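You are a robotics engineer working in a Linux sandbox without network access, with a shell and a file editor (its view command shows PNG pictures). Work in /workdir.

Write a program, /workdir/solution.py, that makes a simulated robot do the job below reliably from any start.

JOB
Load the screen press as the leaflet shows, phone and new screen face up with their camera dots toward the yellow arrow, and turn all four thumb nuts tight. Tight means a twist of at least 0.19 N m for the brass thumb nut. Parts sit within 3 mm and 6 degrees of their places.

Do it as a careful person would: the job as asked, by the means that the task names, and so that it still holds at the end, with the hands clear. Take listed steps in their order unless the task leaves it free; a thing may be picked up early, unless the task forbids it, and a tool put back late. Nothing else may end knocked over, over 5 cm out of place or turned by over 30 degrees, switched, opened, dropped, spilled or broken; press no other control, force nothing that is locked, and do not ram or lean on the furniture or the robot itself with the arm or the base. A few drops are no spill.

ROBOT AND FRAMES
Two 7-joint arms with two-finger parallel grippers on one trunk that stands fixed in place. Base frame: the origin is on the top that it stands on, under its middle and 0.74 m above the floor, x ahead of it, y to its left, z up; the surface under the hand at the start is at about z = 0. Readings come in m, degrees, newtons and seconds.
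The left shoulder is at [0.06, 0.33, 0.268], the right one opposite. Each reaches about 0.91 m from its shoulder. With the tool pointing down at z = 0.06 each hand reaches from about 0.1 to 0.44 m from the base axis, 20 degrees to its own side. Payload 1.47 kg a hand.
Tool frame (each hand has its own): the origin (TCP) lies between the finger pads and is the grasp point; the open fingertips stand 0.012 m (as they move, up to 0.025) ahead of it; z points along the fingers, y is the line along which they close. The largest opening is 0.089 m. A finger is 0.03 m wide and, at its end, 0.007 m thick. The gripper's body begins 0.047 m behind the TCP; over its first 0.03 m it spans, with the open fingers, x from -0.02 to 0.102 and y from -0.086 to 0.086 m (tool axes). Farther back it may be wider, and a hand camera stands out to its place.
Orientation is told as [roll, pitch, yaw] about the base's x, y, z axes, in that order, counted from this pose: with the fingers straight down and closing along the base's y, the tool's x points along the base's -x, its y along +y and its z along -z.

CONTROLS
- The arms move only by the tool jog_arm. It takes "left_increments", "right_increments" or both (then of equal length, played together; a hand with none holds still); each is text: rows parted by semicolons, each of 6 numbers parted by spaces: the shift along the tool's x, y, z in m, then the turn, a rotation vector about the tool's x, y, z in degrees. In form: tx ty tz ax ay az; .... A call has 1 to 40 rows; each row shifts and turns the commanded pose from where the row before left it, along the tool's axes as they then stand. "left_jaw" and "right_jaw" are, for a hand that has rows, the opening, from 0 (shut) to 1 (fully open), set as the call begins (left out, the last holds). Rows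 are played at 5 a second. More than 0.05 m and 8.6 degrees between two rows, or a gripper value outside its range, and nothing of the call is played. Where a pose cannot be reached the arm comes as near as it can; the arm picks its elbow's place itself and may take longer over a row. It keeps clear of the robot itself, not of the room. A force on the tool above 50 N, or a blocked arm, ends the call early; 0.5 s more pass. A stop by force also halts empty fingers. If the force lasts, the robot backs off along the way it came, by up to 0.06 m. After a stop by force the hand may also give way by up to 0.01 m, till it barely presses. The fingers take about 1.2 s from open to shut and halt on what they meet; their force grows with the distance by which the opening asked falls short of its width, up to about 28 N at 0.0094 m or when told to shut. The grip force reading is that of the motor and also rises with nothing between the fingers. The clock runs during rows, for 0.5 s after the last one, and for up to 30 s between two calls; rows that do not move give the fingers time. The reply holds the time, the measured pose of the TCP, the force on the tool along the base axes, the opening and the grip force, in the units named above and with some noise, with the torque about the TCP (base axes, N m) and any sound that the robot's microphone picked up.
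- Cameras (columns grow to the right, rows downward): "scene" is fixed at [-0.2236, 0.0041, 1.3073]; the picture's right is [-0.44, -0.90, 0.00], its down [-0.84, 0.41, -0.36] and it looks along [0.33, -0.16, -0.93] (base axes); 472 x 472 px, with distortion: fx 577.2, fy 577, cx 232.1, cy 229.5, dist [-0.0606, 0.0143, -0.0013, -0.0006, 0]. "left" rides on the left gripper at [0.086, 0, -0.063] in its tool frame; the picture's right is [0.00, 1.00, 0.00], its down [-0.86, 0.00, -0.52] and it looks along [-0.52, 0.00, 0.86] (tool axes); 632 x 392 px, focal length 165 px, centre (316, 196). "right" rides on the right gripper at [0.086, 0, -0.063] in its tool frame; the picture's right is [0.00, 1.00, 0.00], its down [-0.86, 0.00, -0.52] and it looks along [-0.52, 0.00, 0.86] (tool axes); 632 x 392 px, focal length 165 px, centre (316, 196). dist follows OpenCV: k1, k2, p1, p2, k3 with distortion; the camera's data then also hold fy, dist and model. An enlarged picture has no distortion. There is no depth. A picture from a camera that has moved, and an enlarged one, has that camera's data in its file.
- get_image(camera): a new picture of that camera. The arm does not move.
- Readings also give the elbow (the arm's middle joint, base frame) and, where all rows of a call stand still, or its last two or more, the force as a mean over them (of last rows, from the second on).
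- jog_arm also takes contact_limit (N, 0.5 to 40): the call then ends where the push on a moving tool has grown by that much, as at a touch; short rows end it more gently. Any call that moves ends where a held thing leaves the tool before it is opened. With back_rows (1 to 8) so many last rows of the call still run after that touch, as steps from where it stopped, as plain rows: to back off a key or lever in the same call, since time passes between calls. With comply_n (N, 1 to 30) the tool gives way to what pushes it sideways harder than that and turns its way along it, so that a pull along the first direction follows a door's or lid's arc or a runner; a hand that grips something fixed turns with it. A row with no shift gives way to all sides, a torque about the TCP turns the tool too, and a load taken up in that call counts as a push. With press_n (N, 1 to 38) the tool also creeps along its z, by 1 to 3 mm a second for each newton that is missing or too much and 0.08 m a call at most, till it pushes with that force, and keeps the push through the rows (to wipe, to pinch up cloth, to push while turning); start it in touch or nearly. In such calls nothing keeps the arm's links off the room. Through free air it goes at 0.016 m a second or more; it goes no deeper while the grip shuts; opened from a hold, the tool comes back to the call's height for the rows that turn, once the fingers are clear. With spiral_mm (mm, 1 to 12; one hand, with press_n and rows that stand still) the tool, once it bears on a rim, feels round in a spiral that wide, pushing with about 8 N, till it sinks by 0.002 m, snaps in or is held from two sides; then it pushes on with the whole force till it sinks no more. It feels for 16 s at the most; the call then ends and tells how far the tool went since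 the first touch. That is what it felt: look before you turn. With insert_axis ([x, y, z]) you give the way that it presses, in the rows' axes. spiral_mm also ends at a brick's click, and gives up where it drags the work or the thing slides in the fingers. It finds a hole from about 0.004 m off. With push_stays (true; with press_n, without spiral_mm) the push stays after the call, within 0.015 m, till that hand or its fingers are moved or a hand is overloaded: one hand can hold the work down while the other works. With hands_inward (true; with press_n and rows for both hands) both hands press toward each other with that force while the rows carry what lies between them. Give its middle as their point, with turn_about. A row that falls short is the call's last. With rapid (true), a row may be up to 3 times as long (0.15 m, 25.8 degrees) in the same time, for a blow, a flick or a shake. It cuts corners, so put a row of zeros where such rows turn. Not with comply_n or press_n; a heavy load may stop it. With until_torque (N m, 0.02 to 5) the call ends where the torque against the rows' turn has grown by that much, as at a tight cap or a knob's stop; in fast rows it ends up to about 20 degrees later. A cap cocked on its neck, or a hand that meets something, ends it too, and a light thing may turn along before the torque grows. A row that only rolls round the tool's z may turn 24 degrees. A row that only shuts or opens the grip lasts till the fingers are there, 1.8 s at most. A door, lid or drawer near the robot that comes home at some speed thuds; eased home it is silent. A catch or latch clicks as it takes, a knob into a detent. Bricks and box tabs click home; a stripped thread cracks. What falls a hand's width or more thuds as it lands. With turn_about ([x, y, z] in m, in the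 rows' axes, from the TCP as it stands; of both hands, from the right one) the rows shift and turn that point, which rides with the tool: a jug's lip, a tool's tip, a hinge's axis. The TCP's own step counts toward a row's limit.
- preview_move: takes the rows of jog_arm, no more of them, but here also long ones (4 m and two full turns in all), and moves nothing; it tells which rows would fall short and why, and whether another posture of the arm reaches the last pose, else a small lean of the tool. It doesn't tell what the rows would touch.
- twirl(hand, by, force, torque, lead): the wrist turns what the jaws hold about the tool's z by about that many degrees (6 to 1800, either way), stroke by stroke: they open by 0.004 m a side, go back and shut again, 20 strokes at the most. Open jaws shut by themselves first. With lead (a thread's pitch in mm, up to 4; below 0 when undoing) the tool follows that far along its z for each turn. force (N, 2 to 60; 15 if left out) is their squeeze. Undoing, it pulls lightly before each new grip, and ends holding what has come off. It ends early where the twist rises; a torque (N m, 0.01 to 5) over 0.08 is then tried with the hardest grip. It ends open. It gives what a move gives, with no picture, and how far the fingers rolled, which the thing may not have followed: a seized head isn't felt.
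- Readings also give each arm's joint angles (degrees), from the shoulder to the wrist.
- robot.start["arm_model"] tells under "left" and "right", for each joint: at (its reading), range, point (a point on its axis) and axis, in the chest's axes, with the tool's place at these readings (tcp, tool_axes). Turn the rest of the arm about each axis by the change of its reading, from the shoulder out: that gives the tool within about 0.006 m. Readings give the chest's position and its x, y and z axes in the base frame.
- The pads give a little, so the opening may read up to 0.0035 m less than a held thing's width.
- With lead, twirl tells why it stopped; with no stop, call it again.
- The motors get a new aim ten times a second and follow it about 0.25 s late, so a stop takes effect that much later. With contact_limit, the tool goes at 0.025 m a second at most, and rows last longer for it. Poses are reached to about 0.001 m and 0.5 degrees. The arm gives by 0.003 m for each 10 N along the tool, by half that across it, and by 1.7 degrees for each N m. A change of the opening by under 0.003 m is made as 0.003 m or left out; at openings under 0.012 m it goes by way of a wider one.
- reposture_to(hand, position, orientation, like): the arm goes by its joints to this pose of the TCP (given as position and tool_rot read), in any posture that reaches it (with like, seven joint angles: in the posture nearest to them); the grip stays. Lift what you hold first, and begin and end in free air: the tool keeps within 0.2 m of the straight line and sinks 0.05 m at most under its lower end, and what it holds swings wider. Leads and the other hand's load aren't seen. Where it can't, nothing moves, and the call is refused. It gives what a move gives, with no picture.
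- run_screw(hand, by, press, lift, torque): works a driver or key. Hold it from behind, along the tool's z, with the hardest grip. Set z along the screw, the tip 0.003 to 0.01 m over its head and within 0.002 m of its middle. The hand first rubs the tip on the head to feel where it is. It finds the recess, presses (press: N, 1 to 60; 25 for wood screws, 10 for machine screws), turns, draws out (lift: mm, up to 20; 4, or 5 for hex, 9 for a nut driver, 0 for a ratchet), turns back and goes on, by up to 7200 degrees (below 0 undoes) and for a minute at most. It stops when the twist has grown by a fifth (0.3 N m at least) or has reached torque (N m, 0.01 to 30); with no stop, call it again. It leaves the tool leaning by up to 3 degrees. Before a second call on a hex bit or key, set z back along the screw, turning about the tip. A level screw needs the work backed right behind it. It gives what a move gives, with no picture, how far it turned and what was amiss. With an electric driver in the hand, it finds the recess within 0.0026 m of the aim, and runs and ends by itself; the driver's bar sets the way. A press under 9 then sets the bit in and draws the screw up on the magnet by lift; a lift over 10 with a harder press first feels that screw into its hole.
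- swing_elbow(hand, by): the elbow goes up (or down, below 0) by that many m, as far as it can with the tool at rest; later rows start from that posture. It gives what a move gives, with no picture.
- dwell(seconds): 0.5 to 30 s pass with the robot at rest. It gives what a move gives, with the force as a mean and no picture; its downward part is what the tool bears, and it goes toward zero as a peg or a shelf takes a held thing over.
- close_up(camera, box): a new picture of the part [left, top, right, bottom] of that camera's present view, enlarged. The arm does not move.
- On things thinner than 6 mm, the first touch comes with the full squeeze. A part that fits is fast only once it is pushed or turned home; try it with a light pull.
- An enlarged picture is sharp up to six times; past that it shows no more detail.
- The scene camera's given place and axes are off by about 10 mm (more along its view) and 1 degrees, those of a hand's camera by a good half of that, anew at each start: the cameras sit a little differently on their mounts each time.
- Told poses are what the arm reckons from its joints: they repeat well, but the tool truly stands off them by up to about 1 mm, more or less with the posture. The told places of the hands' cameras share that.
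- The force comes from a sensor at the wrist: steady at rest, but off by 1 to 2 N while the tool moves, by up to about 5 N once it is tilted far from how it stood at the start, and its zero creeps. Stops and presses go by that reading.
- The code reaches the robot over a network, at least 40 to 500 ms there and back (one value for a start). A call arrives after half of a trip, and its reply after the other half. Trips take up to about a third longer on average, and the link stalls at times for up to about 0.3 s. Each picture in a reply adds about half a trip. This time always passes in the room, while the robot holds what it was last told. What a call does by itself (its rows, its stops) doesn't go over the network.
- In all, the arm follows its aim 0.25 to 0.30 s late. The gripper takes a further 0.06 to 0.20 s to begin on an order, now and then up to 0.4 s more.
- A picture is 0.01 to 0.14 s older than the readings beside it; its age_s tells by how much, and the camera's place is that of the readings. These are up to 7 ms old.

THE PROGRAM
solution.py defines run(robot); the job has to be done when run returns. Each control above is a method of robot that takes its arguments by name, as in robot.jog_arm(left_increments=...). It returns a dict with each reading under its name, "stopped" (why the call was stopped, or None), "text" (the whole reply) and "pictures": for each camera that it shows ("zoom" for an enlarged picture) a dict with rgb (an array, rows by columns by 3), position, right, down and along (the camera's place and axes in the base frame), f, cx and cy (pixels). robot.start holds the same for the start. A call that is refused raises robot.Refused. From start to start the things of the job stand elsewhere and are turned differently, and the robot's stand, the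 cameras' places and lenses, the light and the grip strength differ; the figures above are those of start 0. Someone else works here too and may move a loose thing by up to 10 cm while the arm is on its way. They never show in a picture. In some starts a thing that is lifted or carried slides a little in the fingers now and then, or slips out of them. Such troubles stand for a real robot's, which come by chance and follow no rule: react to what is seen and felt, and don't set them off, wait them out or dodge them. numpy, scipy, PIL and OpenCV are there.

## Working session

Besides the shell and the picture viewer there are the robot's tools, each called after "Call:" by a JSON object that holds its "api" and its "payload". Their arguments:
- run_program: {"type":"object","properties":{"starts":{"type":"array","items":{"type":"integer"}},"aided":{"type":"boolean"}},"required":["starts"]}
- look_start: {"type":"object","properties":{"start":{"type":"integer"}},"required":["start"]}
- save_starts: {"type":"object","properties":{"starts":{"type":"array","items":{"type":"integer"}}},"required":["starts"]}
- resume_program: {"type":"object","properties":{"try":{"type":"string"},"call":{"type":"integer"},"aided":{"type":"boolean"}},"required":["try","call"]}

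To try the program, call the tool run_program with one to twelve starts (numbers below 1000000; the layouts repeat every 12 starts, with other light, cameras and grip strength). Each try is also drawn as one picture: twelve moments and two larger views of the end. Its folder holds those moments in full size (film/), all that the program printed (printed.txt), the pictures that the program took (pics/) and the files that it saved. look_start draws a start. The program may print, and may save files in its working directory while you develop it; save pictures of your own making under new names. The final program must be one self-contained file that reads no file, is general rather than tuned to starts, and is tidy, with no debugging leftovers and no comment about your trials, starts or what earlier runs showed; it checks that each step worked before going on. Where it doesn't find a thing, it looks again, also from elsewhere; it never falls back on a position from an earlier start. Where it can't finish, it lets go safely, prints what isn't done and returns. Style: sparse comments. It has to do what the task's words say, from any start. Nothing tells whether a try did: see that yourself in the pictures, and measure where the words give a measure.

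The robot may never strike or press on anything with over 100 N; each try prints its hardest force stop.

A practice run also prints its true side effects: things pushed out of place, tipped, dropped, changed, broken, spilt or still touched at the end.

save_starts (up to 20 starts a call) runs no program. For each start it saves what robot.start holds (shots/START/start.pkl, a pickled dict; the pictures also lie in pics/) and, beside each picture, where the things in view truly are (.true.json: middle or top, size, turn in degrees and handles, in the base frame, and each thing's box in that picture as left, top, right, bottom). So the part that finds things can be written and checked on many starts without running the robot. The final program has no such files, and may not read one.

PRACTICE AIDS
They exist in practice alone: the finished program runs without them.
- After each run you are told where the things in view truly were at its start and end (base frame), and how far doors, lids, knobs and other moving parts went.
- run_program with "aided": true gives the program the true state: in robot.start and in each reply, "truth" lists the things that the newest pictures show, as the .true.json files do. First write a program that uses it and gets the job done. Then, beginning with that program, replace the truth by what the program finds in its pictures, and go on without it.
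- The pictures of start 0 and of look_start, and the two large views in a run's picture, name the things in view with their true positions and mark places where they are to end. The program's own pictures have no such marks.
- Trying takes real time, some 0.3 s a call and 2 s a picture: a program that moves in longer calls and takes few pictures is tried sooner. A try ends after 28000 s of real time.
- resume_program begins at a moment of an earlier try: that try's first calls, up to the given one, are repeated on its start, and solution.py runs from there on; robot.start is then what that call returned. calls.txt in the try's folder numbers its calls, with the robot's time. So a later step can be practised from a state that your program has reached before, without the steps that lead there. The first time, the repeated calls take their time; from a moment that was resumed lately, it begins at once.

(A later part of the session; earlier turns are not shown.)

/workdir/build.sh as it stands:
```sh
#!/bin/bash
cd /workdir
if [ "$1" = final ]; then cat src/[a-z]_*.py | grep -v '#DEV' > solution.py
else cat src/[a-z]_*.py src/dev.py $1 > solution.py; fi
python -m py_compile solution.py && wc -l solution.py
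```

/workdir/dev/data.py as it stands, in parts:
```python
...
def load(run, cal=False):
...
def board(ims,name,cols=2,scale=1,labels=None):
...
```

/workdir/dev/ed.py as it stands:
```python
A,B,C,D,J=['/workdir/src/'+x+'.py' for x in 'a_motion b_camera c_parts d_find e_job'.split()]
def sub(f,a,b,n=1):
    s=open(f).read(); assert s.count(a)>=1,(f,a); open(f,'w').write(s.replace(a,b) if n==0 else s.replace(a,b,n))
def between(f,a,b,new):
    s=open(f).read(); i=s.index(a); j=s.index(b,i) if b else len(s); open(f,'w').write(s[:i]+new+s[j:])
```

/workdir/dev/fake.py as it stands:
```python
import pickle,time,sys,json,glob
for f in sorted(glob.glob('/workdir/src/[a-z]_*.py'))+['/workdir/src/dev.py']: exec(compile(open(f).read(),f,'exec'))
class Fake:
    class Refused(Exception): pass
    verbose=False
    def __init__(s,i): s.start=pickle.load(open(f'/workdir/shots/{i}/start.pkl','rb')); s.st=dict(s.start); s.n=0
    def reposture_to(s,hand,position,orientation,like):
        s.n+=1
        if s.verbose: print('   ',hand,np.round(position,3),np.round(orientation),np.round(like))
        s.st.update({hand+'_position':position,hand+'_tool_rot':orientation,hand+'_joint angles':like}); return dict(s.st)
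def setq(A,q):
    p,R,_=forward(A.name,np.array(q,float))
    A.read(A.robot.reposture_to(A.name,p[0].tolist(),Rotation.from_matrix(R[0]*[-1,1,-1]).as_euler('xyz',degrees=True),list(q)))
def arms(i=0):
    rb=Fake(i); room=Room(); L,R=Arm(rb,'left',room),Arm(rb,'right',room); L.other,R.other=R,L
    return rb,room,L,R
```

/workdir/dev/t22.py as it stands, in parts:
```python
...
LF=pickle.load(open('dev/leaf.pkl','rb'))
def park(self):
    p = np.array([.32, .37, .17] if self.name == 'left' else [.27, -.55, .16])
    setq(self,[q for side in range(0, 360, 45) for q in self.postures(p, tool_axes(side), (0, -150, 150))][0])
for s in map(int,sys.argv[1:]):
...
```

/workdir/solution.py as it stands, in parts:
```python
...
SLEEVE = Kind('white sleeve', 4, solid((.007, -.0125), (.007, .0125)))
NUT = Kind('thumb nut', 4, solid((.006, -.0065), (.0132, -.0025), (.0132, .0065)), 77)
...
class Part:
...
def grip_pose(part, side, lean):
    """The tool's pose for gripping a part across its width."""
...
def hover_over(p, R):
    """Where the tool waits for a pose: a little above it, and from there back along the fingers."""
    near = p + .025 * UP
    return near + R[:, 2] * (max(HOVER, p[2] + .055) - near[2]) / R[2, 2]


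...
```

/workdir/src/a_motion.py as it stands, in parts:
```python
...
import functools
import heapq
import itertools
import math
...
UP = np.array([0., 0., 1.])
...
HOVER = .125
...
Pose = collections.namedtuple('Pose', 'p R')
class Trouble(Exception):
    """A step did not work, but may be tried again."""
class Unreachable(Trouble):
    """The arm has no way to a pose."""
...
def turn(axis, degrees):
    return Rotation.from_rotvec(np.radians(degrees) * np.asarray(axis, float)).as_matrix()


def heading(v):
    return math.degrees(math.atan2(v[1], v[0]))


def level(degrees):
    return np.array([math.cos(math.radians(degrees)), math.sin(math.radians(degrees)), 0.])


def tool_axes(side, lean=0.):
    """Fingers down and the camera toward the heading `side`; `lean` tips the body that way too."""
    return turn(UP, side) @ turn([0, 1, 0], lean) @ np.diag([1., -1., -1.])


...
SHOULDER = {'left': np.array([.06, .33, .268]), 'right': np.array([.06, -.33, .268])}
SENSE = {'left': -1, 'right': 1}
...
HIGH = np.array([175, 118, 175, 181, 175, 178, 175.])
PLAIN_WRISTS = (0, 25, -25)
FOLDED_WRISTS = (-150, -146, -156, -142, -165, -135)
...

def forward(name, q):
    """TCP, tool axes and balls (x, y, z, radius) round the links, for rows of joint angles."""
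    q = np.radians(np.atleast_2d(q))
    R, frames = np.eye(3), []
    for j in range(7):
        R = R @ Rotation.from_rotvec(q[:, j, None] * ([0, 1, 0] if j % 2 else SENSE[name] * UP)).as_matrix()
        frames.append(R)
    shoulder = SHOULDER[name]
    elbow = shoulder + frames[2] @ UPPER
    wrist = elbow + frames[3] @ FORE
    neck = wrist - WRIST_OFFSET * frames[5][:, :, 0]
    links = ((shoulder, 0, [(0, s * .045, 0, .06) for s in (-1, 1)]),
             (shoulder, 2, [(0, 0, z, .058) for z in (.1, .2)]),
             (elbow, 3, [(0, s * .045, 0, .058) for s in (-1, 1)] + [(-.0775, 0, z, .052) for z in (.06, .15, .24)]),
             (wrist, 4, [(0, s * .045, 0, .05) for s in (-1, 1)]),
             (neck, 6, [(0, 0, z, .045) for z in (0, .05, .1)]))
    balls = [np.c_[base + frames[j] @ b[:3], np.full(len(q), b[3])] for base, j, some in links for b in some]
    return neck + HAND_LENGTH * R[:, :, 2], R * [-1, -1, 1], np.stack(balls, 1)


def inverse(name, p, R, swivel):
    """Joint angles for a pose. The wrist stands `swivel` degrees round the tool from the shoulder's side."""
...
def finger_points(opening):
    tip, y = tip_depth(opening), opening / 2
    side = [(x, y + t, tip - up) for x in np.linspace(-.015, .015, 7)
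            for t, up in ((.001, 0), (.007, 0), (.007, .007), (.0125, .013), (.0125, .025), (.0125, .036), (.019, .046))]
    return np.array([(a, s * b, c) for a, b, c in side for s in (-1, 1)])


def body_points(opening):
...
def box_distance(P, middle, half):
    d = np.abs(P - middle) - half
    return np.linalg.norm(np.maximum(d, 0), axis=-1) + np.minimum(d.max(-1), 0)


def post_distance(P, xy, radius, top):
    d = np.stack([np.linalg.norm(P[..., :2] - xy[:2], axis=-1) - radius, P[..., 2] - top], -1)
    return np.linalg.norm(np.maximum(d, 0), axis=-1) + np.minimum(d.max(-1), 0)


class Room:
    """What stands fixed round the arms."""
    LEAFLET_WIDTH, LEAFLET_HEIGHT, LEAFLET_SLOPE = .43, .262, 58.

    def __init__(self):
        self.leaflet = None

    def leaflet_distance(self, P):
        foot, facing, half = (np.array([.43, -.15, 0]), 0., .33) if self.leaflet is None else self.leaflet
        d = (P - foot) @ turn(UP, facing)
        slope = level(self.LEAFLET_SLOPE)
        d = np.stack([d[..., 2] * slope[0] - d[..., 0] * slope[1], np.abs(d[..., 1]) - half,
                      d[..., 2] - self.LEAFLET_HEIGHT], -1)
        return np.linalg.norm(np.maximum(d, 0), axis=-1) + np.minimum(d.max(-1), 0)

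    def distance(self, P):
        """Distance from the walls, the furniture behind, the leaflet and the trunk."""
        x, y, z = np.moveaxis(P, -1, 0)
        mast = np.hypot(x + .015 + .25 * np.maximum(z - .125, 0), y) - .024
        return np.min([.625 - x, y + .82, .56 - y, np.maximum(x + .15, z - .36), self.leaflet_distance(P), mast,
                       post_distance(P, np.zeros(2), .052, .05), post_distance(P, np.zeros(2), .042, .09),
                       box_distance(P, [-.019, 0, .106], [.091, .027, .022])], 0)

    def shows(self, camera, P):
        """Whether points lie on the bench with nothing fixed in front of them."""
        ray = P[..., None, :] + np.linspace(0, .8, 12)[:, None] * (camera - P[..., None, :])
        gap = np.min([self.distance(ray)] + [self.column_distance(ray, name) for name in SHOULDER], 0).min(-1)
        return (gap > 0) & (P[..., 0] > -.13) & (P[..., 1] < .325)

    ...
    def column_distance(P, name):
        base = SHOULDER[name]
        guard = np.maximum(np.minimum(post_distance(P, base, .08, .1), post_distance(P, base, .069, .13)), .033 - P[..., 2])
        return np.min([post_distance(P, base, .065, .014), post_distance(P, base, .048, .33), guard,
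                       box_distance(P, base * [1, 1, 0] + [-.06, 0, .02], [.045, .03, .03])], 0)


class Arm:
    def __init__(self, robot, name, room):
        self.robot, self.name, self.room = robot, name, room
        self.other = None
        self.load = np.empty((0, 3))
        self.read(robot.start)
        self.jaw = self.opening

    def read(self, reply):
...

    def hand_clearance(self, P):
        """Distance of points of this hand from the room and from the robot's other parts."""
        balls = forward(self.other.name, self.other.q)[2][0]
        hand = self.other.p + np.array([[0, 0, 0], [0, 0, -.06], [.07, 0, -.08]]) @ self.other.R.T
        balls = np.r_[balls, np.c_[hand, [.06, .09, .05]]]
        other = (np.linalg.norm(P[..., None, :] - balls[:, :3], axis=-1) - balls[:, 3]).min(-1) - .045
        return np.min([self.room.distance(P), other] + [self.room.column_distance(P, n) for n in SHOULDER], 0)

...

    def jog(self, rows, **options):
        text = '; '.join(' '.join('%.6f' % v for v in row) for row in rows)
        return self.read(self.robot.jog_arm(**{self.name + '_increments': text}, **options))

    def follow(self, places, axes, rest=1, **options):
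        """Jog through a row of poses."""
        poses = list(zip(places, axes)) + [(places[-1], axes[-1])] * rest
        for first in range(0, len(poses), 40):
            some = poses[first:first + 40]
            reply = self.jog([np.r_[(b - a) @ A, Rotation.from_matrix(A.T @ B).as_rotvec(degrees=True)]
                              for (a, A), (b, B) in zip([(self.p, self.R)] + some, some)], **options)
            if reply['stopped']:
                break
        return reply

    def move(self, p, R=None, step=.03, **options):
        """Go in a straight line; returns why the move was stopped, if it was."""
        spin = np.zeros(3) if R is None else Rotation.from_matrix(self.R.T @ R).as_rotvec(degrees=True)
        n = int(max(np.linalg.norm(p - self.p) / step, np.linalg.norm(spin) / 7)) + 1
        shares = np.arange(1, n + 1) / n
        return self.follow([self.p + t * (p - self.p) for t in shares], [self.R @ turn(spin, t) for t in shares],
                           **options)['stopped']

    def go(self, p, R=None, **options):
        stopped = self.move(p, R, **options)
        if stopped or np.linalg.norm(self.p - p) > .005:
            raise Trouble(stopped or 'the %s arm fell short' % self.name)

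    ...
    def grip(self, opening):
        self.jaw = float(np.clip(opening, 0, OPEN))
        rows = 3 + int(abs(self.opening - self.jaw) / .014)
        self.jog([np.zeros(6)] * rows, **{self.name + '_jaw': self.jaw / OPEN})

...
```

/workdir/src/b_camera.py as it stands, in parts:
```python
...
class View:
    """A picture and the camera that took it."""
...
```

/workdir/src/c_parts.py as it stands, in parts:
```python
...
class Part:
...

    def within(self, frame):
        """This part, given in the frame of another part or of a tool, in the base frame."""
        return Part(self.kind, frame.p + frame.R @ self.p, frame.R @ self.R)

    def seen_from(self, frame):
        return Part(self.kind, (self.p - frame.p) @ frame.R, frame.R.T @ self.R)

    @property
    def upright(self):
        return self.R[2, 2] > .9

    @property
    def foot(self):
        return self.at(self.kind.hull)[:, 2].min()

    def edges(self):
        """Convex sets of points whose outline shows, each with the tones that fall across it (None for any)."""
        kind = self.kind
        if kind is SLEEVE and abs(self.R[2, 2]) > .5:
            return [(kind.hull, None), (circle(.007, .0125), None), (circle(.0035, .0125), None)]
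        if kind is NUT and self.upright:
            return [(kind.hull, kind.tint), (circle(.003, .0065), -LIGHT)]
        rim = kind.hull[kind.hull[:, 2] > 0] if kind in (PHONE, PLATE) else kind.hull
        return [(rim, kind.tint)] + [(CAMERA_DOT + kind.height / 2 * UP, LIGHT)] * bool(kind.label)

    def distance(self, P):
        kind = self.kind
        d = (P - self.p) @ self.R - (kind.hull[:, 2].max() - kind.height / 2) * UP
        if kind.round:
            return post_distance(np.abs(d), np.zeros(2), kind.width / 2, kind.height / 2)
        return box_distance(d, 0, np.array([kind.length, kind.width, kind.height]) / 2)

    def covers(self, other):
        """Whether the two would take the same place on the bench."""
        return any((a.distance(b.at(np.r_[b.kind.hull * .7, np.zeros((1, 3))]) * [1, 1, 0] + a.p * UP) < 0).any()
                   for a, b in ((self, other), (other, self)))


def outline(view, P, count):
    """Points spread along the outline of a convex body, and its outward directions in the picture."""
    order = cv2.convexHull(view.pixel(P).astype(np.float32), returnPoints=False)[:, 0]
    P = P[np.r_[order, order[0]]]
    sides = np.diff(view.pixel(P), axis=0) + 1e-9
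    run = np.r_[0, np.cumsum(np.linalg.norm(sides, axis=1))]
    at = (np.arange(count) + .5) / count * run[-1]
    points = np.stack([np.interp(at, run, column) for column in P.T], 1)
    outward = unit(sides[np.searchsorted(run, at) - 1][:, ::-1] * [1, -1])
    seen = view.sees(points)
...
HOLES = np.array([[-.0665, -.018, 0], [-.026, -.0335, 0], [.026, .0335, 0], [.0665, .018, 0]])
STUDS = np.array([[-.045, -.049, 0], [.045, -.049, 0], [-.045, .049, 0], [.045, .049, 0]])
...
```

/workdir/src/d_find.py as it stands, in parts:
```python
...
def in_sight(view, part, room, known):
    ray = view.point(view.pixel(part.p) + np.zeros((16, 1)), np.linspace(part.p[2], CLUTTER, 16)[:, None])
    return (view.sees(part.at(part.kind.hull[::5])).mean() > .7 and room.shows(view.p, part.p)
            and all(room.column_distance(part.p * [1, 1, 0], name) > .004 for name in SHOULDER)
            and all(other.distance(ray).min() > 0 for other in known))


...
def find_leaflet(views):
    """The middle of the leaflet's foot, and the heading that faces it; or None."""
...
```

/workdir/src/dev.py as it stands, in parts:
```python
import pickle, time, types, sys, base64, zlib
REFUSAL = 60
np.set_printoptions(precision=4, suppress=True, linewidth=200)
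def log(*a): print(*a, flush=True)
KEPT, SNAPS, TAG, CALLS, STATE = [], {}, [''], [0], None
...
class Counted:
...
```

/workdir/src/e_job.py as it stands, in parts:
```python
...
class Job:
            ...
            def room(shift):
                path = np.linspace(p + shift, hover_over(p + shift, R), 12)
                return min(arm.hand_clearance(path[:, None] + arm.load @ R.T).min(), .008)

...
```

View /workdir/v/a.png

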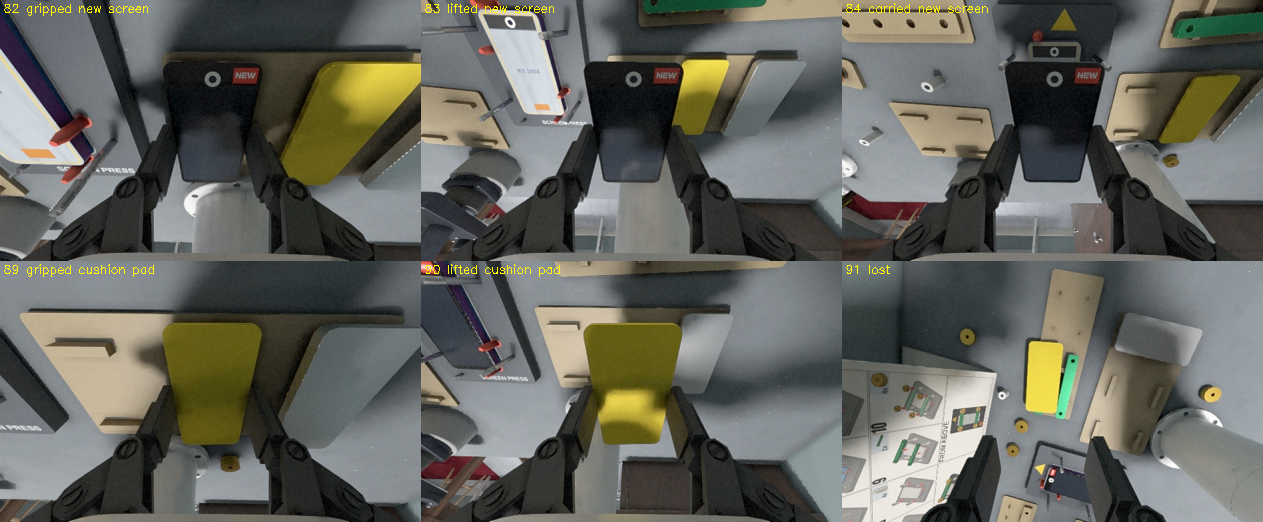

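```bash
cd /workdir; mkdir -p old; cp -r src old/src_030; cat > /tmp/e.py <<'E'
exec(open('dev/ed.py').read())
between(A,"PLAIN_WRISTS =","\n\n\ndef forward","""PLAIN, FOLDED = (0, 25, -25), (-150, -142, -160, -168, -130, -115)
HOME = {'left': np.array([.33, .36, .18]), 'right': np.array([.28, -.54, .18])}""")
between(A,"    def distance(self, P):\n        \"\"\"Distance from the walls","    def shows","""    def distance(self, P):
        \"\"\"Distance from the walls, the furniture behind and the leaflet.\"\"\"
        x, y, z = np.moveaxis(P, -1, 0)
        return np.min([.625 - x, y + .82, .56 - y, np.maximum(x + .15, z - .36), self.leaflet_distance(P)], 0)

""")
between(A,"        gap = np.min([self.distance(ray)]","class Arm","""        gap = np.minimum(self.distance(ray), trunk_distance(ray)).min(-1)
        return (gap > 0) & (P[..., 0] > -.13) & (P[..., 1] < .325)


""")
sub(A,"class Room:",'''def trunk_distance(P):
    """Distance from the robot's mast, and from the columns of its arms with the space that it keeps round them."""
    x, y, z = np.moveaxis(P, -1, 0)
    gaps = [np.hypot(x + .015 + .25 * np.maximum(z - .125, 0), y) - .024, post_distance(P, np.zeros(2), .052, .05),
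            post_distance(P, np.zeros(2), .042, .09), box_distance(P, [-.019, 0, .106], [.091, .027, .022])]
    for base in SHOULDER.values():
        guard = np.minimum(post_distance(P, base, .08, .1), post_distance(P, base, .069, .13))
        gaps += [post_distance(P, base, .065, .014), post_distance(P, base, .048, .33), np.maximum(guard, .033 - z),
                 box_distance(P, base * [1, 1, 0] + [-.06, 0, .02], [.045, .03, .03])]
    return np.min(gaps, 0)


class Room:''')
between(A,"    def hand_clearance","    def jog(",'''    @property
    def pose(self):
        return Pose(self.p, self.R)

    def distance(self, P):
        """Distance of points from the room, the trunk and the other arm."""
        hand = self.other.p + np.array([[0, 0, 0], [0, 0, -.06], [.07, 0, -.08]]) @ self.other.R.T
        balls = np.r_[forward(self.other.name, self.other.q)[2][0], np.c_[hand, [.06, .09, .05]]]
        other = (np.linalg.norm(P[..., None, :] - balls[:, :3], axis=-1) - balls[:, 3]).min(-1) - .04
        return np.min([self.room.distance(P) - .008, trunk_distance(P), other], 0)

    def hand_points(self, p, R, opening):
        points = np.r_[body_points(opening), finger_points(opening)[::5], self.load]
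        return p[:, None] + points @ R.transpose(0, 2, 1)

    def clearance(self, q, opening):
        """Least distance from anything, for each row of joint angles."""
        p, R, balls = forward(self.name, q)
        P, links = self.hand_points(p, R, opening), balls[:, 4:]
        fixed = np.minimum(self.distance(links[..., :3]) - links[..., 3], links[..., 2] - .12).min(1)
        end = np.concatenate([np.dstack([P, np.zeros(P.shape[:2])]), balls[:, 9:]], 1)
        own = np.linalg.norm(end[:, :, None, :3] - balls[:, None, :4, :3], axis=-1) - end[..., 3:] - balls[:, None, :4, 3]
        fore = np.linalg.norm(P[:, :, None] - balls[:, None, 6:9, :3], axis=-1) - balls[:, None, 6:9, 3]
        return np.min([self.distance(P).min(1), fixed, own.min((1, 2)) + .004, fore.min((1, 2)) + .004], 0)

    def posture(self, poses, wrists, opening=None):
        """A posture for the first pose from which the others can be reached as well; or None."""
        for swivel in wrists:
            found = []
            for p, R in poses:
                found += inverse(self.name, p, R, swivel)
            if len(found) == len(poses) and np.ptp(found, axis=0)[6] < 90:
                if self.clearance(np.array(found), opening or self.opening).min() > 0:
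                    return found[0]

    @staticmethod
    def wrists_of(q):
        return FOLDED if abs(q[4]) > 90 else PLAIN

    def polar(self, pose):
        """A pose as bearing and distance from the shoulder, height, the camera's heading and the tool's tilt."""
        d, tilt = pose.p - SHOULDER[self.name], Rotation.align_vectors(pose.R[:, 2], -UP)[0]
        return np.r_[heading(d), np.hypot(*d[:2]), pose.p[2], heading(tilt.inv().apply(pose.R[:, 0])),
                     tilt.as_rotvec(degrees=True)[:2]]

    def last_joint(self, state):
        """About where the last joint would stand at a polar pose."""
        d = state - self.polar(self.pose)
        return self.q[6] - SENSE[self.name] * (d[3] - d[0])

    def path(self, stops, pace=1.):
        """Places and axes of the rows that lead evenly through some polar poses."""
        states = []
        for a, b in zip(stops, stops[1:]):
            d = b - a
            length = np.linalg.norm([math.radians(d[0]) * max(a[1], b[1]), d[1], d[2]])
            states += list(np.linspace(a, b, int(max(length / .035, np.linalg.norm(d[3:]) / 7.8) / pace) + 2)[1:])
        places = [SHOULDER[self.name] * [1, 1, 0] + s[1] * level(s[0]) + s[2] * UP for s in states]
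        return np.array(places), np.array([turn([s[4], s[5], 0], 1) @ tool_axes(s[3]) for s in states])

    def gaps(self, stops):
        """The clearance of the hand along a path."""
        return self.distance(self.hand_points(*self.path([stops[0]] + stops), self.opening)).min(1)

    def ways_out(self, state):
        """Lists of polar poses that lead from one into the open."""
        x, y, z = self.path([state, state])[0][0]
        wide = self.polar(Pose(np.array([np.clip(x, .26, .31), y, max(z, HOVER)]), tool_axes(0)))
        outward = state + [0, max(0, .2 - state[1]), 0, 0, 0, 0]
        return [[]] + [first + [wide + [0, 0, 0, state[3] + along, 0, 0]]
                       for first in ([], [outward]) for along in {0, round(wide[0] - state[0])}]

    def routes(self, goal, last_joint):
        """The clear routes to a pose, the shorter ones first."""
        start, end = self.polar(self.pose), self.polar(goal)
        end[3] += 360 * round(SENSE[self.name] * (self.last_joint(end) - last_joint) / 360)
        routes = [[start, *a, *b[::-1], end] for a in self.ways_out(start) for b in self.ways_out(end)]
        for stops in sorted(routes, key=lambda stops: len(self.path(stops, 2)[0]) + len(stops)):
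            if all(abs(self.last_joint(stop)) < 178 for stop in stops[1:-1]):
                gaps = self.gaps(stops)
                if gaps.min() > min(.008, gaps[0] - .001, gaps[-1] - .001):
                    yield stops

    def can_follow(self, places, axes):
        """Whether the robot itself finds all these poses in reach."""
        text = self.robot.preview_move(**{self.name + '_increments': row_text(self.rows(places, axes))})['text']
        if 'fall short' in text: log('preview', self.name, self.q.round(), len(places), places[-1].round(3), round(heading(axes[-1][:, 0])), text[:REFUSAL].replace('\\n', ' '))  #DEV
        return 'fall short' not in text

    def try_routes(self, goal, last_joint, then=()):
        for stops in itertools.islice(self.routes(goal, last_joint), 3):
            places, axes = self.path(stops, 3)
            if self.can_follow([*places, *then], [*axes] + [goal.R] * len(then)):
                stopped = self.follow(*self.path(stops, 1 if not len(self.load) else .8))['stopped']
                if stopped:
                    raise Trouble(stopped)
                if np.linalg.norm(self.p - goal.p) > .005: log('fell short', self.name, self.q, goal.p, self.p)  #DEV
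                return np.linalg.norm(self.p - goal.p) < .01
        return False

    def travel(self, goal, q, then=()):
        """Go through free air to a pose for which q is a posture, provided that the places `then` are in reach from it."""
        wrists = self.wrists_of(q)
        if wrists is self.wrists_of(self.q) and self.try_routes(goal, q[6], then):
            return
        if not (self.reposture(wrists) and self.try_routes(goal, q[6], then)):
            raise Unreachable('the %s arm finds no way' % self.name)

    def park(self, last_joint=None):
        if last_joint is None and np.linalg.norm(self.p - HOME[self.name]) < .02:
            return
        last_joint = np.clip(self.q[6], -120, 120) if last_joint is None else last_joint
        home = self.polar(Pose(HOME[self.name], tool_axes(0)))
        goal = Pose(HOME[self.name], tool_axes(SENSE[self.name] * (self.last_joint(home) - last_joint)))
        if not self.try_routes(goal, last_joint):
            self.go(np.r_[self.p[:2], max(self.p[2], goal.p[2])])
            self.swing(self.home_posture(self.wrists_of(self.q)))

    def home_posture(self, wrists):
        side = heading(HOME[self.name] - SHOULDER[self.name]) + wrists[0] * SENSE[self.name]
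        return inverse(self.name, HOME[self.name], tool_axes(side), wrists[0])[0]

    def reposture(self, wrists):
        """Take up the standard posture in the open; tells whether that changed anything."""
        q = self.home_posture(wrists)
        if np.abs(q - self.q).max() < 10:
            return False
        self.park(q[6])
        self.swing(q)
        return True

    def swing(self, q):
        """Go by the joints to a posture, in short stretches where the robot refuses a long one."""
        (p,), (R,), _ = forward(self.name, q)
        angles = Rotation.from_matrix(R * [-1, 1, -1]).as_euler('xyz', degrees=True)
        try:
            self.read(self.robot.reposture_to(hand=self.name, position=p.tolist(), orientation=angles.tolist(), like=q.tolist()))
        except self.robot.Refused:
            log('refused', self.name, self.q.round(), q.round(), p.round(3))  #DEV
            if np.abs(q - self.q).max() < 25:
                raise Unreachable('the %s arm is refused its way' % self.name) from None
            self.swing((self.q + q) / 2)
            self.swing(q)
        if np.abs(q - self.q).max() > 25: log('other posture', self.name, q.round(), self.q)  #DEV
        if self.reply['stopped']:
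            raise Trouble(self.reply['stopped'])

''')
between(A,"    def jog(","    def move(",'''    def jog(self, rows, **options):
        return self.read(self.robot.jog_arm(**{self.name + '_increments': row_text(rows)}, **options))

    def rows(self, places, axes):
        poses = [self.pose, *zip(places, axes)]
        return [np.r_[(b - a) @ A, Rotation.from_matrix(A.T @ B).as_rotvec(degrees=True)]
                for (a, A), (b, B) in zip(poses, poses[1:])]

    def follow(self, places, axes, rest=1, **options):
        """Jog through a row of poses."""
        rows = self.rows(places, axes) + [np.zeros(6)] * rest
        for first in range(0, len(rows), 40):
            if self.jog(rows[first:first + 40], **options)['stopped']:
                break
        return self.reply

    def roll(self, degrees):
        """Turn the tool about its own axis."""
        count = int(abs(degrees) / 16) + 1
        if self.jog([[0, 0, 0, 0, 0, degrees / count]] * count + [np.zeros(6)])['stopped']:
            raise Trouble(self.reply['stopped'])

''')
s=open(A).read(); s=s[:s.index("\n    def park(self):\n        p = np.array([.32")]; open(A,'w').write(s)
sub(A,"class Arm:",'''def row_text(rows):
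    return '; '.join(' '.join('%.6f' % v for v in row) for row in rows)


class Arm:''')
sub(A,"import heapq\n","")
sub(D,"all(room.column_distance(part.p * [1, 1, 0], name) > .004 for name in SHOULDER)","trunk_distance(part.p * [1, 1, 0]) > .004")
sub('src/dev.py',"REFUSAL = 60","REFUSAL = 200")
E
python /tmp/e.py
cat > /tmp/m.py <<'E'
def run(robot):
    robot = Counted(robot)
    job = Job(robot); L, R = job.arms
    job.room.leaflet = find_leaflet([View(robot.start['pictures'][a.name], a.eye) for a in job.arms])
    rng = np.random.default_rng(1)
    L.park(); log(L.q.round(), L.p)
    for a in R, L:
        for w in (FOLDED, PLAIN, FOLDED):
            a.reposture(w); log('flip', a.name, a.q.round(), a.p, a.reply['t'])
    L.reposture(PLAIN)
    for a, w, n in (R, FOLDED, 40), (L, PLAIN, 16):
        a.other.park(); a.grip(.035)
        for k in range(n):
            while True:
                if k % 2: p = np.array([.232, -.172, 0]) + np.r_[HOLES, STUDS][rng.integers(8)]
                else: p = np.array([rng.uniform(.05, .42), rng.uniform(-.6, -.15) if a is R else rng.uniform(-.15, .25), 0])
                R_ = tool_axes(rng.uniform(0, 360)); hover = p + HOVER * UP; low = p + .025 * UP
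                q = a.posture([Pose(hover, R_), Pose(low, R_)], w)
                if q is not None: break
            try: a.travel(Pose(hover, R_), q, [low]); log(k, p[:2].round(2), q.round(), a.q.round(), round(np.linalg.norm(a.p - hover) * 1e3, 1), a.reply['t'])
            except Trouble as t: log(k, p.round(2), q.round(), 'TROUBLE', t)
    log('calls', CALLS)
E
sed -i 's/PLAIN_WRISTS if name == .left. else FOLDED_WRISTS/PLAIN if name == "left" else FOLDED/' src/e_job.py; ./build.sh /tmp/m.py
```

```text
1471 solution.py
```

Call:
{"api": "run_program", "payload": {"starts": [1], "aided": true}}

```text
start 1: the program ran to its end; ended at 349 s after 150 calls; force stops 0; side effects: none; picture: runs/031_start1/film.png
truly, at the start (base frame, m): blue bed mat middle [0.18, -0.038, 0.015], turned -77.0 degrees; purple phone body middle [0.16, 0.05, 0.017], turned -77.0 degrees; new glass screen middle [0.191, -0.292, 0.014], turned -89.0 degrees; yellow cushion pad middle [0.192, -0.382, 0.015], turned -89.0 degrees; silver pressure plate middle [0.193, -0.472, 0.017], turned -89.0 degrees; red stop peg middle [0.287, 0.178, 0.016], turned 96.0 degrees; white spacer sleeve middle [0.399, 0.087, 0.012], turned 40.0 degrees; red stop peg middle [0.367, -0.127, 0.016], turned -165.0 degrees; white spacer sleeve middle [0.231, 0.165, 0.012], turned 122.0 degrees; red stop peg middle [0.304, 0.118, 0.016], turned 75.0 degrees; white spacer sleeve middle [0.334, 0.153, 0.012], turned -42.0 degrees; red stop peg middle [0.409, -0.086, 0.016], turned 143.0 degrees; white spacer sleeve middle [0.387, -0.187, 0.012], turned -34.0 degrees; green cross bar middle [0.298, -0.343, 0.017], turned -91.0 degrees; green cross bar middle [0.34, -0.343, 0.017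], turned -91.0 degrees; orange job token middle [0.146, 0.139, 0.016], turned -93.0 degrees
truly, at the end (base frame, m): blue bed mat middle [0.18, -0.038, 0.015], turned -77.0 degrees; purple phone body middle [0.16, 0.05, 0.017], turned -77.0 degrees; new glass screen middle [0.191, -0.292, 0.014], turned -89.0 degrees; yellow cushion pad middle [0.192, -0.382, 0.015], turned -89.0 degrees; silver pressure plate middle [0.193, -0.472, 0.017], turned -89.0 degrees; red stop peg middle [0.287, 0.178, 0.016], turned 96.0 degrees; white spacer sleeve middle [0.399, 0.087, 0.012], turned 40.0 degrees; red stop peg middle [0.367, -0.127, 0.016], turned -165.0 degrees; white spacer sleeve middle [0.231, 0.165, 0.012], turned 122.0 degrees; red stop peg middle [0.304, 0.118, 0.016], turned 75.0 degrees; white spacer sleeve middle [0.334, 0.153, 0.012], turned -42.0 degrees; red stop peg middle [0.409, -0.086, 0.016], turned 143.0 degrees; white spacer sleeve middle [0.387, -0.187, 0.012], turned -34.0 degrees; green cross bar middle [0.298, -0.343, 0.017], turned -91.0 degrees; green cross bar middle [0.34, -0.343, 0.017], turned -91.0 degrees; orange job token middle [0.146, 0.139, 0.016], turned -93.0 degrees
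-80. 138. 155. -48. -75.] [ 49. -63. -74. 145. 119. -77. -33.] 0.8 229.0
33 [ 0.17 -0.19] [103. -26. -37. 156. 159. -47. 126.] [ 75. -20. -17. 154. 172. -45. 108.] 2.2 233.2
34 [ 0.32 -0.31] [ 93. -19. -76. 140. 155. -48.  60.] [ 76.  -6. -66. 138. 172. -45.  40.] 1.4 235.7
35 [ 0.28 -0.12] [-28.  20.  84. 131. 153. -50.  26.] [152. -24. -94. 132. 149. -51.  31.] 1.0 238.9
36 [ 0.35 -0.45] [-88.  21.  79. 129. 153. -50.  -8.] [ 88. -30. -93. 130. 142. -54.   3.] 2.1 242.2
37 [ 0.19 -0.12] [ -42.   19.  113.  143.  156.  -47. -162.] [ 159.  -57.  -70.  149.  123.  -71. -122.] 1.6 249.6
38 [ 0.08 -0.48] [ -39.  -29.  -31.  159.  160.  -48. -148.] [  9. -67. -54. 166. 129. -75. -97.] 1.6 254.9
39 [ 0.21 -0.21] [  96.  -23.  -43.  153.  158.  -47. -156.] [ 118.  -39.  -56.  156.  142.  -56. -132.] 1.3 259.5
0 [0.19 0.02] [ 67. -16.  -0. 152.  -0.  44. -53.] [ 48. -17.  20. 152.   8.  45. -60.] 0.8 270.7
1 [ 0.28 -0.22] [  69.   29.   -0.   95.   -0.   56. -127.] [  49.   31.   24.   94.  -14.   57. -118.] 2.2 273.9
2 [0.27 0.19] [ 35. -37.   0. 167.   0.  50. -64.] [ 27. -37.   9. 167.   7.  50. -69.] 1.4 277.8
3 [ 0.19 -0.22] [  77.   24.   -0.  102.    0.   53. -122.] [  53.   27.   27.  102.  -15.   55. -112.] 1.0 282.0
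4 [ 0.19 -0.11] [ 74.   5.  -0. 129.   0.  46. 147.] [ 77.   5.  -3. 129.   0.  46. 147.] 1.2 290.6
5 [ 0.26 -0.14] [   7.   32.   67.  115.  -36.   57. -166.] [  19.   22.   52.  116.  -22.   52. -175.] 1.2 301.1
6 [ 0.17 -0.02] [ 73. -10.  -0. 146.  -0.  44. -79.] [ 22. -15.  52. 146.  17.  46. -92.] 1.3 305.0
7 [ 0.21 -0.21] [ 75.  22.   0. 105.  -0.  52.  -6.] [ 38.  29.  42. 104. -23.  56.   9.] 1.0 308.2
8 [0.34 0.15] [  32.  -17.    0.  153.    0.   44. -113.] [  -1.  -21.   33.  153.   16.   46. -126.] 1.3 312.1
9 [ 0.28 -0.12] [ 64.  13.   0. 118.   0.  48.  35.] [ 18.  20.  50. 118. -20.  51.  49.] 1.8 316.3
10 [0.31 0.05] [ 49. -10.   0. 146.   0.  44.  77.] [  6. -13.  43. 145.  12.  45.  67.] 0.9 319.0
11 [ 0.17 -0.19] [ 79.  18.  -0. 111.  -0.  50. 155.] [ 36.  25.  47. 111. -23.  54. 171.] 1.2 322.2
12 [ 0.32 -0.07] [  57.   10.   -0.  123.    0.   47. -162.] [ -16.   64.   92.  117.  -65.   80. -119.] 1.1 331.0
13 [ 0.3  -0.15] [ 64.  20.  -0. 109.   0.  51. 147.] [ 23.  27.  46. 108. -24.  55. 163.] 0.9 339.9
14 [0.36 0.01] [ 47.   3.   0. 132.  -0.  45.  38.] [-30.  14.  79. 131. -20.  47.  53.] 1.4 343.5
15 [ 0.28 -0.22] [  69.   29.   -0.   95.    0.   56. -104.] [ 18.  57.  74.  90. -56.  76. -73.] 0.5 348.9
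calls [150]
```

```bash
cd /workdir; sed 's/  */ /g' runs/031_start1/printed.txt | cut -c1-300 | head -48; grep -c preview runs/031_start1/printed.txt
```

```text
leaflet (array([ 0.4376, -0.1203, 0. ]), 0.14687112337224828, np.float64(0.23928689867558528))
[ 4. -39. -10. 158. -7. 60. -115.] [0.3299 0.3599 0.1809]
flip right [ 55. -24. -82. 127. 152. -60. 2.] [ 0.2802 -0.54 0.1797] 13.5
flip right [-42. -30. -1. 153. -1. 57. 1.] [ 0.2796 -0.5402 0.18 ] 18.8
flip right [ 55. -24. -82. 126. 153. -60. 1.] [ 0.2798 -0.5405 0.1801] 24.4
flip left [ 76. -22. -68. 133. 156. -58. -0.] [0.3302 0.3601 0.1799] 32.5
flip left [ -6. -38. -0. 158. -0. 60. 0.] [0.3293 0.3606 0.1795] 38.5
flip left [ 76. -22. -68. 133. 156. -58. -0.] [0.3301 0.36 0.1801] 43.8
0 [ 0.24 -0.17] [ -62. 19. 115. 144. 156. -47. -161.] [ 142. -60. -70. 150. 122. -73. -119.] 1.0 59.5
preview right [ 142. -60. -70. 150. 122. -73. -119.] 14 [ 0.187 -0.123 0.025] 112 right hand would fall short: row 14 (row 14: joint 1, 7 at its end (1 is at the shoulder); short by 0.004 m and 0.0 degrees; another posture of the arm reaches the last pose)
preview right [ 142. -60. -70. 150. 122. -73. -119.] 15 [ 0.187 -0.123 0.025] 112 right hand would fall short: row 15 (row 15: joint 1, 7 at its end (1 is at the shoulder); short by 0.004 m and 0.0 degrees; another posture of the arm reaches the last pose)
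preview right [ 142. -60. -70. 150. 122. -73. -119.] 15 [ 0.187 -0.123 0.025] 112 right hand would fall short: row 15 (row 15: joint 1, 7 at its end (1 is at the shoulder); short by 0.004 m and 0.0 degrees; another posture of the arm reaches the last pose)
preview right [ 55. -24. -83. 126. 153. -60. 2.] 7 [ 0.187 -0.123 0.025] 112 right hand would fall short: row 7 (row 7: joint 1, 7 at its end (1 is at the shoulder); short by 0.006 m and 0.0 degrees; another posture of the arm reaches the last pose)
preview right [ 55. -24. -83. 126. 153. -60. 2.] 7 [ 0.187 -0.123 0.025] 112 right hand would fall short: row 7 (row 7: joint 1, 7 at its end (1 is at the shoulder); short by 0.006 m and 0.0 degrees; another posture of the arm reaches the last pose)
preview right [ 55. -24. -83. 126. 153. -60. 2.] 7 [ 0.187 -0.123 0.025] 112 right hand would fall short: row 7 (row 7: joint 1, 7 at its end (1 is at the shoulder); short by 0.006 m and 0.0 degrees; another posture of the arm reaches the last pose)
1 [ 0.19 -0.12 0. ] [-42. 19. 113. 143. 156. -47. 156.] TROUBLE the right arm finds no way
2 [ 0.21 -0.23] [ 86. -25. -38. 155. 159. -47. 98.] [ 56. -19. -16. 154. 172. -44. 79.] 1.7 72.6
3 [ 0.28 -0.12] [-28. 20. 84. 131. 153. -50. 56.] [ 154. -17. -100. 131. 157. -48. 51.] 1.1 75.4
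4 [ 0.22 -0.54] [ 37. -19. -78. 139. 155. -48. 12.] [ 42. -33. -76. 142. 140. -55. 30.] 2.1 79.6
5 [ 0.28 -0.12] [-28. 20. 84. 131. 153. -50. 159.] [ 155. -16. -102. 131. 159. -48. 153.] 1.2 83.7
6 [ 0.33 -0.47] [-98. 21. 82. 130. 153. -50. 7.] [ 81. -54. -81. 136. 122. -70. 40.] 1.4 87.2
7 [ 0.21 -0.21] [ 96. -23. -43. 153. 158. -47. -103.] [137. -65. -62. 160. 125. -76. -54.] 0.9 93.0
8 [ 0.15 -0.53] [ 2. -21. -55. 148. 157. -47. 156.] [ -2. -18. -52. 147. 160. -46. 152.] 1.1 104.3
9 [ 0.3 -0.15] [ -37. 20. 85. 132. 153. -49. -155.] [ 146. -60. -78. 138. 118. -76. -118.] 0.7 116.8
10 [ 0.28 -0.25] [ 95. -19. -63. 144. 156. -47. 9.] [ 94. -19. -62. 145. 156. -47. 9.] 0.7 122.8
11 [ 0.19 -0.22] [ 88. -27. -35. 157. 160. -48. -80.] [119. -46. -51. 161. 139. -60. -48.] 0.8 126.9
12 [ 0.27 -0.48] [ 52. -19. -76. 140. 155. -48. -129.] [ 69. -63. -73. 147. 119. -76. -86.] 1.1 130.3
13 [ 0.19 -0.22] [ 88. -27. -35. 157. 160. -48. 67.] [ 70. -22. -22. 156. 168. -46. 54.] 1.2 134.6
14 [ 0.33 -0.53] [ -94. 24. 70. 123. 151. -52. -122.] [ 78. -54. -86. 128. 122. -71. -93.] 2.0 138.8
15 [ 0.19 -0.12] [ -42. 19. 113. 143. 156. -47. -161.] [ 158. -53. -70. 149. 125. -68. -123.] 0.6 143.6
16 [ 0.35 -0.51] [-89. 24. 69. 122. 151. -52. 148.] [ 107. -16. -133. 121. 165. -49. 134.] 1.2 155.9
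17 [ 0.19 -0.12] [-42. 19. 113. 143. 156. -47. -39.] [156. -48. -71. 147. 129. -64. -6.] 1.6 164.2
18 [ 0.37 -0.21] [-37. 23. 71. 124. 152. -52. 62.] [ 142. -26. -105. 124. 148. -53. 66.] 1.1 169.0
19 [ 0.19 -0.22] [ 88. -27. -35. 157. 160. -48. -112.] [134. -67. -56. 165. 127. -76. -61.] 0.4 175.2
20 [ 0.29 -0.28] [ 88. -19. -63. 144. 156. -47. -78.] [114. -59. -69. 151. 123. -73. -36.] 0.5 177.9
21 [ 0.26 -0.14] [-39. 19. 95. 136. 154. -48. 153.] [141. -14. -87. 136. 161. -47. 145.] 1.2 184.3
22 [ 0.41 -0.53] [-72. 33. 58. 108. 147. -58. 6.] [ 96. -59. -93. 112. 118. -76. 30.] 1.7 188.6
23 [ 0.26 -0.14] [-39. 19. 95. 136. 154. -48. 102.] [142. -27. -82. 138. 145. -52. 112.] 1.2 192.9
24 [ 0.27 -0.59] [ 70. -23. -108. 124. 152. -52. -84.] [ 64. -62. -83. 130. 117. -77. -49.] 0.5 197.4
25 [ 0.28 -0.12] [-28. 20. 84. 131. 153. -50. -77.] [152. -53. -80. 137. 122. -70. -44.] 1.0 201.9
26 [ 0.36 -0.2 ] [-39. 22. 75. 126. 152. -51. -4.] [136. -36. -92. 129. 137. -58. 12.] 0.7 205.5
27 [ 0.26 -0.14] [-39. 19. 95. 136. 154. -48. -23.] [145. -38. -79. 139. 135. -58. -0.] 0.2 207.8
28 [ 0.36 -0.53] [-85. 26. 65. 119. 150. -53. 41.] [ 92. -28. -110. 120. 147. -54. 44.] 2.2 212.8
29 [ 0.21 -0.21] [ 96. -23. -43. 153. 158. -47. 136.] [ 87. -19. -37. 151. 164. -46. 129.] 2.5 216.8
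30 [ 0.31 -0.52] [ 75. -21. -101. 129. 153. -50. 30.] [ 72. -43. -86. 133. 130. -63. 54.] 1.6 220.5
31 [ 0.19 -0.22] [ 88. -27. -35. 157. 160. -48. 156.] [ 74. -23. -24. 156. 167. -46. 146.] 0.9 224.3
32 [ 0.21 -0.55] [ 35. -19. -80. 138. 155. -48. -75.] [ 49. -63. -74. 145. 119. -77. -33.] 0.8 229.0
33 [ 0.17 -0.19] [103. -26. -37. 156. 159. -47. 126.] [ 75. -20. -17. 154. 172. -45. 108.] 2.2 233.2
6
```

```bash
cd /workdir; for r in 030_start45 030_start36; do awk '{d=$2-t; t=$2; s[$4]+=d; n[$4]++} END{for(k in s) printf "%s %d %.0f; ", k,n[k],s[k]; print ""}' runs/$r/calls.txt; done; ls -la --time-style=full-iso runs/031_start1/solution.py runs/031_start1/film.png runs/031_start1/pics/000_left.png solution.py | awk '{print $7,$9}'; for s in 36 37 38 39 40 41 42 43 44 45 46 47; do echo $s $(stat -c %y runs/030_start$s/pics/000_left.png runs/030_start$s/film.png | cut -c12-19) $(tail -n1 runs/030_start$s/calls.txt); done
cat > /tmp/t.py <<'E'
exec(open('dev/fake.py').read())
rb,room,L,R=arms(0); setq(L,L.home_posture(PLAIN))
for xy in (.046,-.408),(.05,-.434),(.042,-.211),(.08,-.217),(.024,-.197),(.076,-.024):
    part=Part(NUT if xy[1]<-.1 else SLEEVE,[*xy,.0065 if xy[1]<-.1 else .0125]); res=[]
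    for side in range(0,360,15):
        for lean in (0,10,20,28,-20,-30,-42,-55):
            pose=grip_pose(part,side,lean); best=None
            for sw in FOLDED+PLAIN+(150,130):
                qs=[q for p in (hover_over(*pose),pose.p) for q in inverse('right',p,pose.R,sw)]
                if len(qs)==2:
                    g=R.clearance(np.array(qs),part.kind.width+.008).min()
                    if best is None or g>best[0]+.001: best=(g,sw)
            low=(pose.p+body_points(.03)@pose.R.T)[:,2].min()
            if best and low>.004: res.append((round(best[0]*1e3),side,lean,best[1]))
    print(xy,[tuple(map(int,r)) for r in sorted(res)[::-1][:9]])
E
python /tmp/t.py
```

```text
preview_move 68 5; jog_arm 484 778; twirl 12 633; reposture_to 162 447; close_up 177 14; 
preview_move 77 6; jog_arm 511 811; twirl 16 776; reposture_to 256 792; close_up 194 15; 
00:00:00.000000000 runs/031_start1/film.png
00:00:00.000000000 runs/031_start1/pics/000_left.png
08:11:03.014542303 runs/031_start1/solution.py
08:10:39.743305190 solution.py
36 00:00:00 00:00:00 1054 2401.3 s reposture_to
37 00:00:00 00:00:00 996 2243.2 s reposture_to
38 00:00:00 00:00:00 394 620.2 s reposture_to
39 00:00:00 00:00:00 1121 2338.6 s reposture_to
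40 00:00:00 00:00:00 746 1572.4 s reposture_to
41 00:00:00 00:00:00 1065 2287.3 s reposture_to
42 00:00:00 00:00:00 526 943.7 s close_up
43 00:00:00 00:00:00 1027 2535.9 s reposture_to
44 00:00:00 00:00:00 859 1890.7 s reposture_to
45 00:00:00 00:00:00 903 1875.8 s reposture_to
46 00:00:00 00:00:00 545 1030.0 s reposture_to
47 00:00:00 00:00:00 784 1803.2 s reposture_to
(0.046, -0.408) [(1, 255, 28, -150), (-4, 75, -42, -150), (-5, 270, 28, -150), (-5, 255, 20, -150), (-6, 240, 28, -150), (-6, 90, -42, -150), (-7, 120, -55, 0), (-7, 105, -55, 25), (-7, 90, -55, 25)]
(0.05, -0.434) [(13, 270, 20, -150), (12, 270, 28, -150), (12, 255, 20, -150), (10, 285, 20, -150), (10, 255, 28, -150), (10, 240, 28, -150), (9, 240, 20, -150), (7, 285, 28, -150), (7, 225, 28, -25)]
(0.042, -0.211) [(21, 90, 28, 0), (21, 90, 20, 130), (18, 105, 28, 0), (15, 135, 28, 25), (15, 105, 10, -160), (15, 75, 28, 0), (15, 75, 20, -142), (14, 270, -42, 25), (14, 120, 28, 0)]
(0.08, -0.217) [(20, 90, 20, -150), (17, 75, 28, -150), (17, 75, 20, -150), (16, 90, 28, 0), (15, 105, 28, 0), (15, 105, 20, -142), (14, 60, 20, -150), (13, 45, 20, -150), (11, 60, 28, -150)]
(0.024, -0.197) [(31, 75, 20, 130), (28, 60, 28, 0), (26, 75, 10, -160), (25, 60, 20, 130), (23, 105, 20, 0), (22, 120, 20, 0), (22, 90, 20, 0), (21, 240, -42, 0), (21, 225, -30, -150)]
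(0.076, -0.024) [(7, 345, 28, -150), (7, 330, 28, -150), (4, 315, 28, -150), (4, 150, -42, -150), (4, 0, 28, -150), (3, 285, 28, -150), (3, 210, -42, -150), (3, 195, -42, -150), (3, 180, -42, -150)]
```

```bash
cd /workdir/runs; p(){ echo "== $1"; sed -n "$2p" 030_start$1/printed.txt | grep -v -E "^refused|held|twirl" | sed 's/  */ /g' | cut -c1-110; }; p 36 230,238; p 37 220,229; p 43 198,209; p 44 186,197; p 45 162,173; p 45 193,201; cd ..; python - <<'E'
exec(open('dev/data.py').read())
ims=[];lab=[]
for s,c0 in (36,None),(37,None),(43,None),(44,None),(45,None),(39,None):
    L=open(f'runs/030_start{s}/printed.txt').read().split('\n')
    calls=[int(L[i+1].split()[-1]) for i,l in enumerate(L) if l.startswith('TROUBLE') and 'thumb nut' in l and 'call' in L[i+1] and 'no way' not in l and 'not where' not in l]
    K=pickle.load(open(f'runs/030_start{s}/views.pkl','rb'))
    for c in calls:
        k=[k for k in K if k['call']<=c and k['tag'].startswith('near')][-1]
        ims.append(255*(cv2.imdecode(np.frombuffer(k['rgb'],np.uint8),1)/255.)**.7); lab.append(f'{s} {c}')
board(ims,'a',4,.5,lab)
E
```

```text
== 36
 check [-0.1 0.1 -0.4] 0.41 t 1443.7
thumb nut [ 0.316 -0.461 0.006] 0.71 call 856
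 seen right [ 0.312 -0.4675 0.0124] [-3.8 -6.5 6. ] 0.66 2
 near 0 0 True [-0.6 -0.1 0.2] 0.66 [0. 0. 0.6] 0.64 [-29. -14. 0. 166. 0. 29. -29.]
TROUBLE the fingers do not close on the thumb nut
thumb nut [ 0.312 -0.467 0.012] 0.66 call 876
 seen right [ 0.3118 -0.4656 0.0121] [-0.2 1.9 -0.4] 0.67 2
 near -60 0 True [-0.3 0.1 -0. ] 0.71 [ 0. -0. 0.2] 0.67 [-28. -14. -0. 166. -1. 28. 32.]
== 37
 check [ 0.3 -0.6 0.3] 0.46 t 1764.1
thumb nut [ 0.315 -0.484 0.011] 0.86 call 883
 seen right [ 0.3152 -0.4841 0.0118] [0.1 0.3 1. ] 0.86 2
 near 120 0 True [-0.5 0.7 -0. ] 0.95 [ 0. -0. -0.6] 0.77 [-75. 20. 53. 134. 153. -37. 59.]
TROUBLE the fingers meet something beside the thumb nut
thumb nut [ 0.315 -0.484 0.012] 0.86 call 899
 seen right [ 0.3151 -0.484 0.0115] [-0.1 0.2 -0.3] 0.87 2
 near 30 0 True [ 0.1 -0.1 -0. ] 0.94 [ 0. -0.1 -0.1] 0.88 [-78. 21. 57. 135. 150. -37. 151.]
== 43
 check [ 0.8 1. -0.4] 0.67 t 1280.8
thumb nut [ 0.335 -0.633 0.006] 0.89 call 798
 seen right [ 0.3355 -0.6344 0.0068] [ 0.2 -1.9 0.5] 0.84 2
 near -165 0 True [ 0.9 -0.7 -0. ] 0.0 [-0. -0. 0.1] 0.56 [-83. 40. 50. 109. 140. -50. -28.]
TROUBLE the thumb nut has moved
thumb nut [ 0.335 -0.634 0.007] 0.84 call 809
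TROUBLE the thumb nut is not where it was
thumb nut [ 0.327 -0.693 0.006] 0.81 call 814
 seen right [ 0.3267 -0.6928 0.0064] [-0.4 0. 0.3] 0.86 2
 near 45 0 True [0.2 0.3 0.1] 0.9 [ 0. 0. -0.2] 0.85 [-92. 54. 61. 100. 126. -61. 124.]
== 44
 check [-0.3 0.2 -0.1] 0.41 t 1306.2
thumb nut [ 0.311 -0.548 0.006] 0.89 call 770
 seen right [ 0.3115 -0.5475 0.007 ] [0.3 0.1 1.1] 0.73 2
 near -105 0 True [-1.8 -2. -0. ] 0.01 [ 0. -0. 0.1] 0.49 [-88. 30. 60. 129. 140. -42. -75.]
TROUBLE the thumb nut has moved
thumb nut [ 0.311 -0.547 0.007] 0.73 call 781
TROUBLE the thumb nut is not where it was
thumb nut [ 0.321 -0.645 0.006] 0.87 call 786
 seen right [ 0.3208 -0.646 0.0056] [-0.1 -0.5 -0.8] 0.83 2
 near 105 0 True [-0. -0.1 0.6] 0.92 [-0.1 -0. 0.6] 0.81 [-84. 39. 48. 109. 142. -49. 59.]
== 45
 check [ 0.1 -0.1 -0.3] 0.6 t 926.8
thumb nut [ 0.104 -0.591 0.006] 0.91 call 664
 seen right [ 0.1057 -0.5909 0.0064] [ 1.4 0.5 -0. ] 0.84 2
 near 15 0 True [-0.2 0.9 -0.2] 0.88 [0. 0.1 0. ] 0.69 [ 36. -24. -104. 144. 140. -37. 130.]
TROUBLE the fingers do not close on the thumb nut
thumb nut [ 0.106 -0.591 0.006] 0.84 call 687
TROUBLE the thumb nut is not where it was
thumb nut [ 0.021 -0.614 0.006] 0.85 call 693
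 seen right [ 0.0203 -0.6135 0.0059] [-0.5 0. -0. ] 0.81 2
 near 0 0 True [-0.1 0.5 -0. ] 0.91 [0.1 0.3 0.3] 0.79 [ 26. -25. -112. 139. 141. -38. 124.]
== 45
 check [ 0.3 -1.7 0.3] 0.55 t 1380.0
thumb nut [ 0.296 -0.432 0.012] 0.74 call 774
 seen right [ 0.2943 -0.4317 0.0115] [-1.7 0.2 -0.2] 0.83 2
 near -75 0 True [0.6 0.6 0.3] 0.9 [0. 0. 0.3] 0.68 [-24. -21. 1. 172. 1. 30. 51.]
TROUBLE the fingers meet something beside the thumb nut
thumb nut [ 0.294 -0.432 0.012] 0.83 call 792
 seen right [ 0.2942 -0.4316 0.0119] [-0.1 0.1 0.4] 0.84 2
 near -165 0 True [-0. -0.3 0.4] 0.87 [-0. -0.2 0.4] 0.83 [-25. -21. 2. 172. 1. 30. 141.]
```

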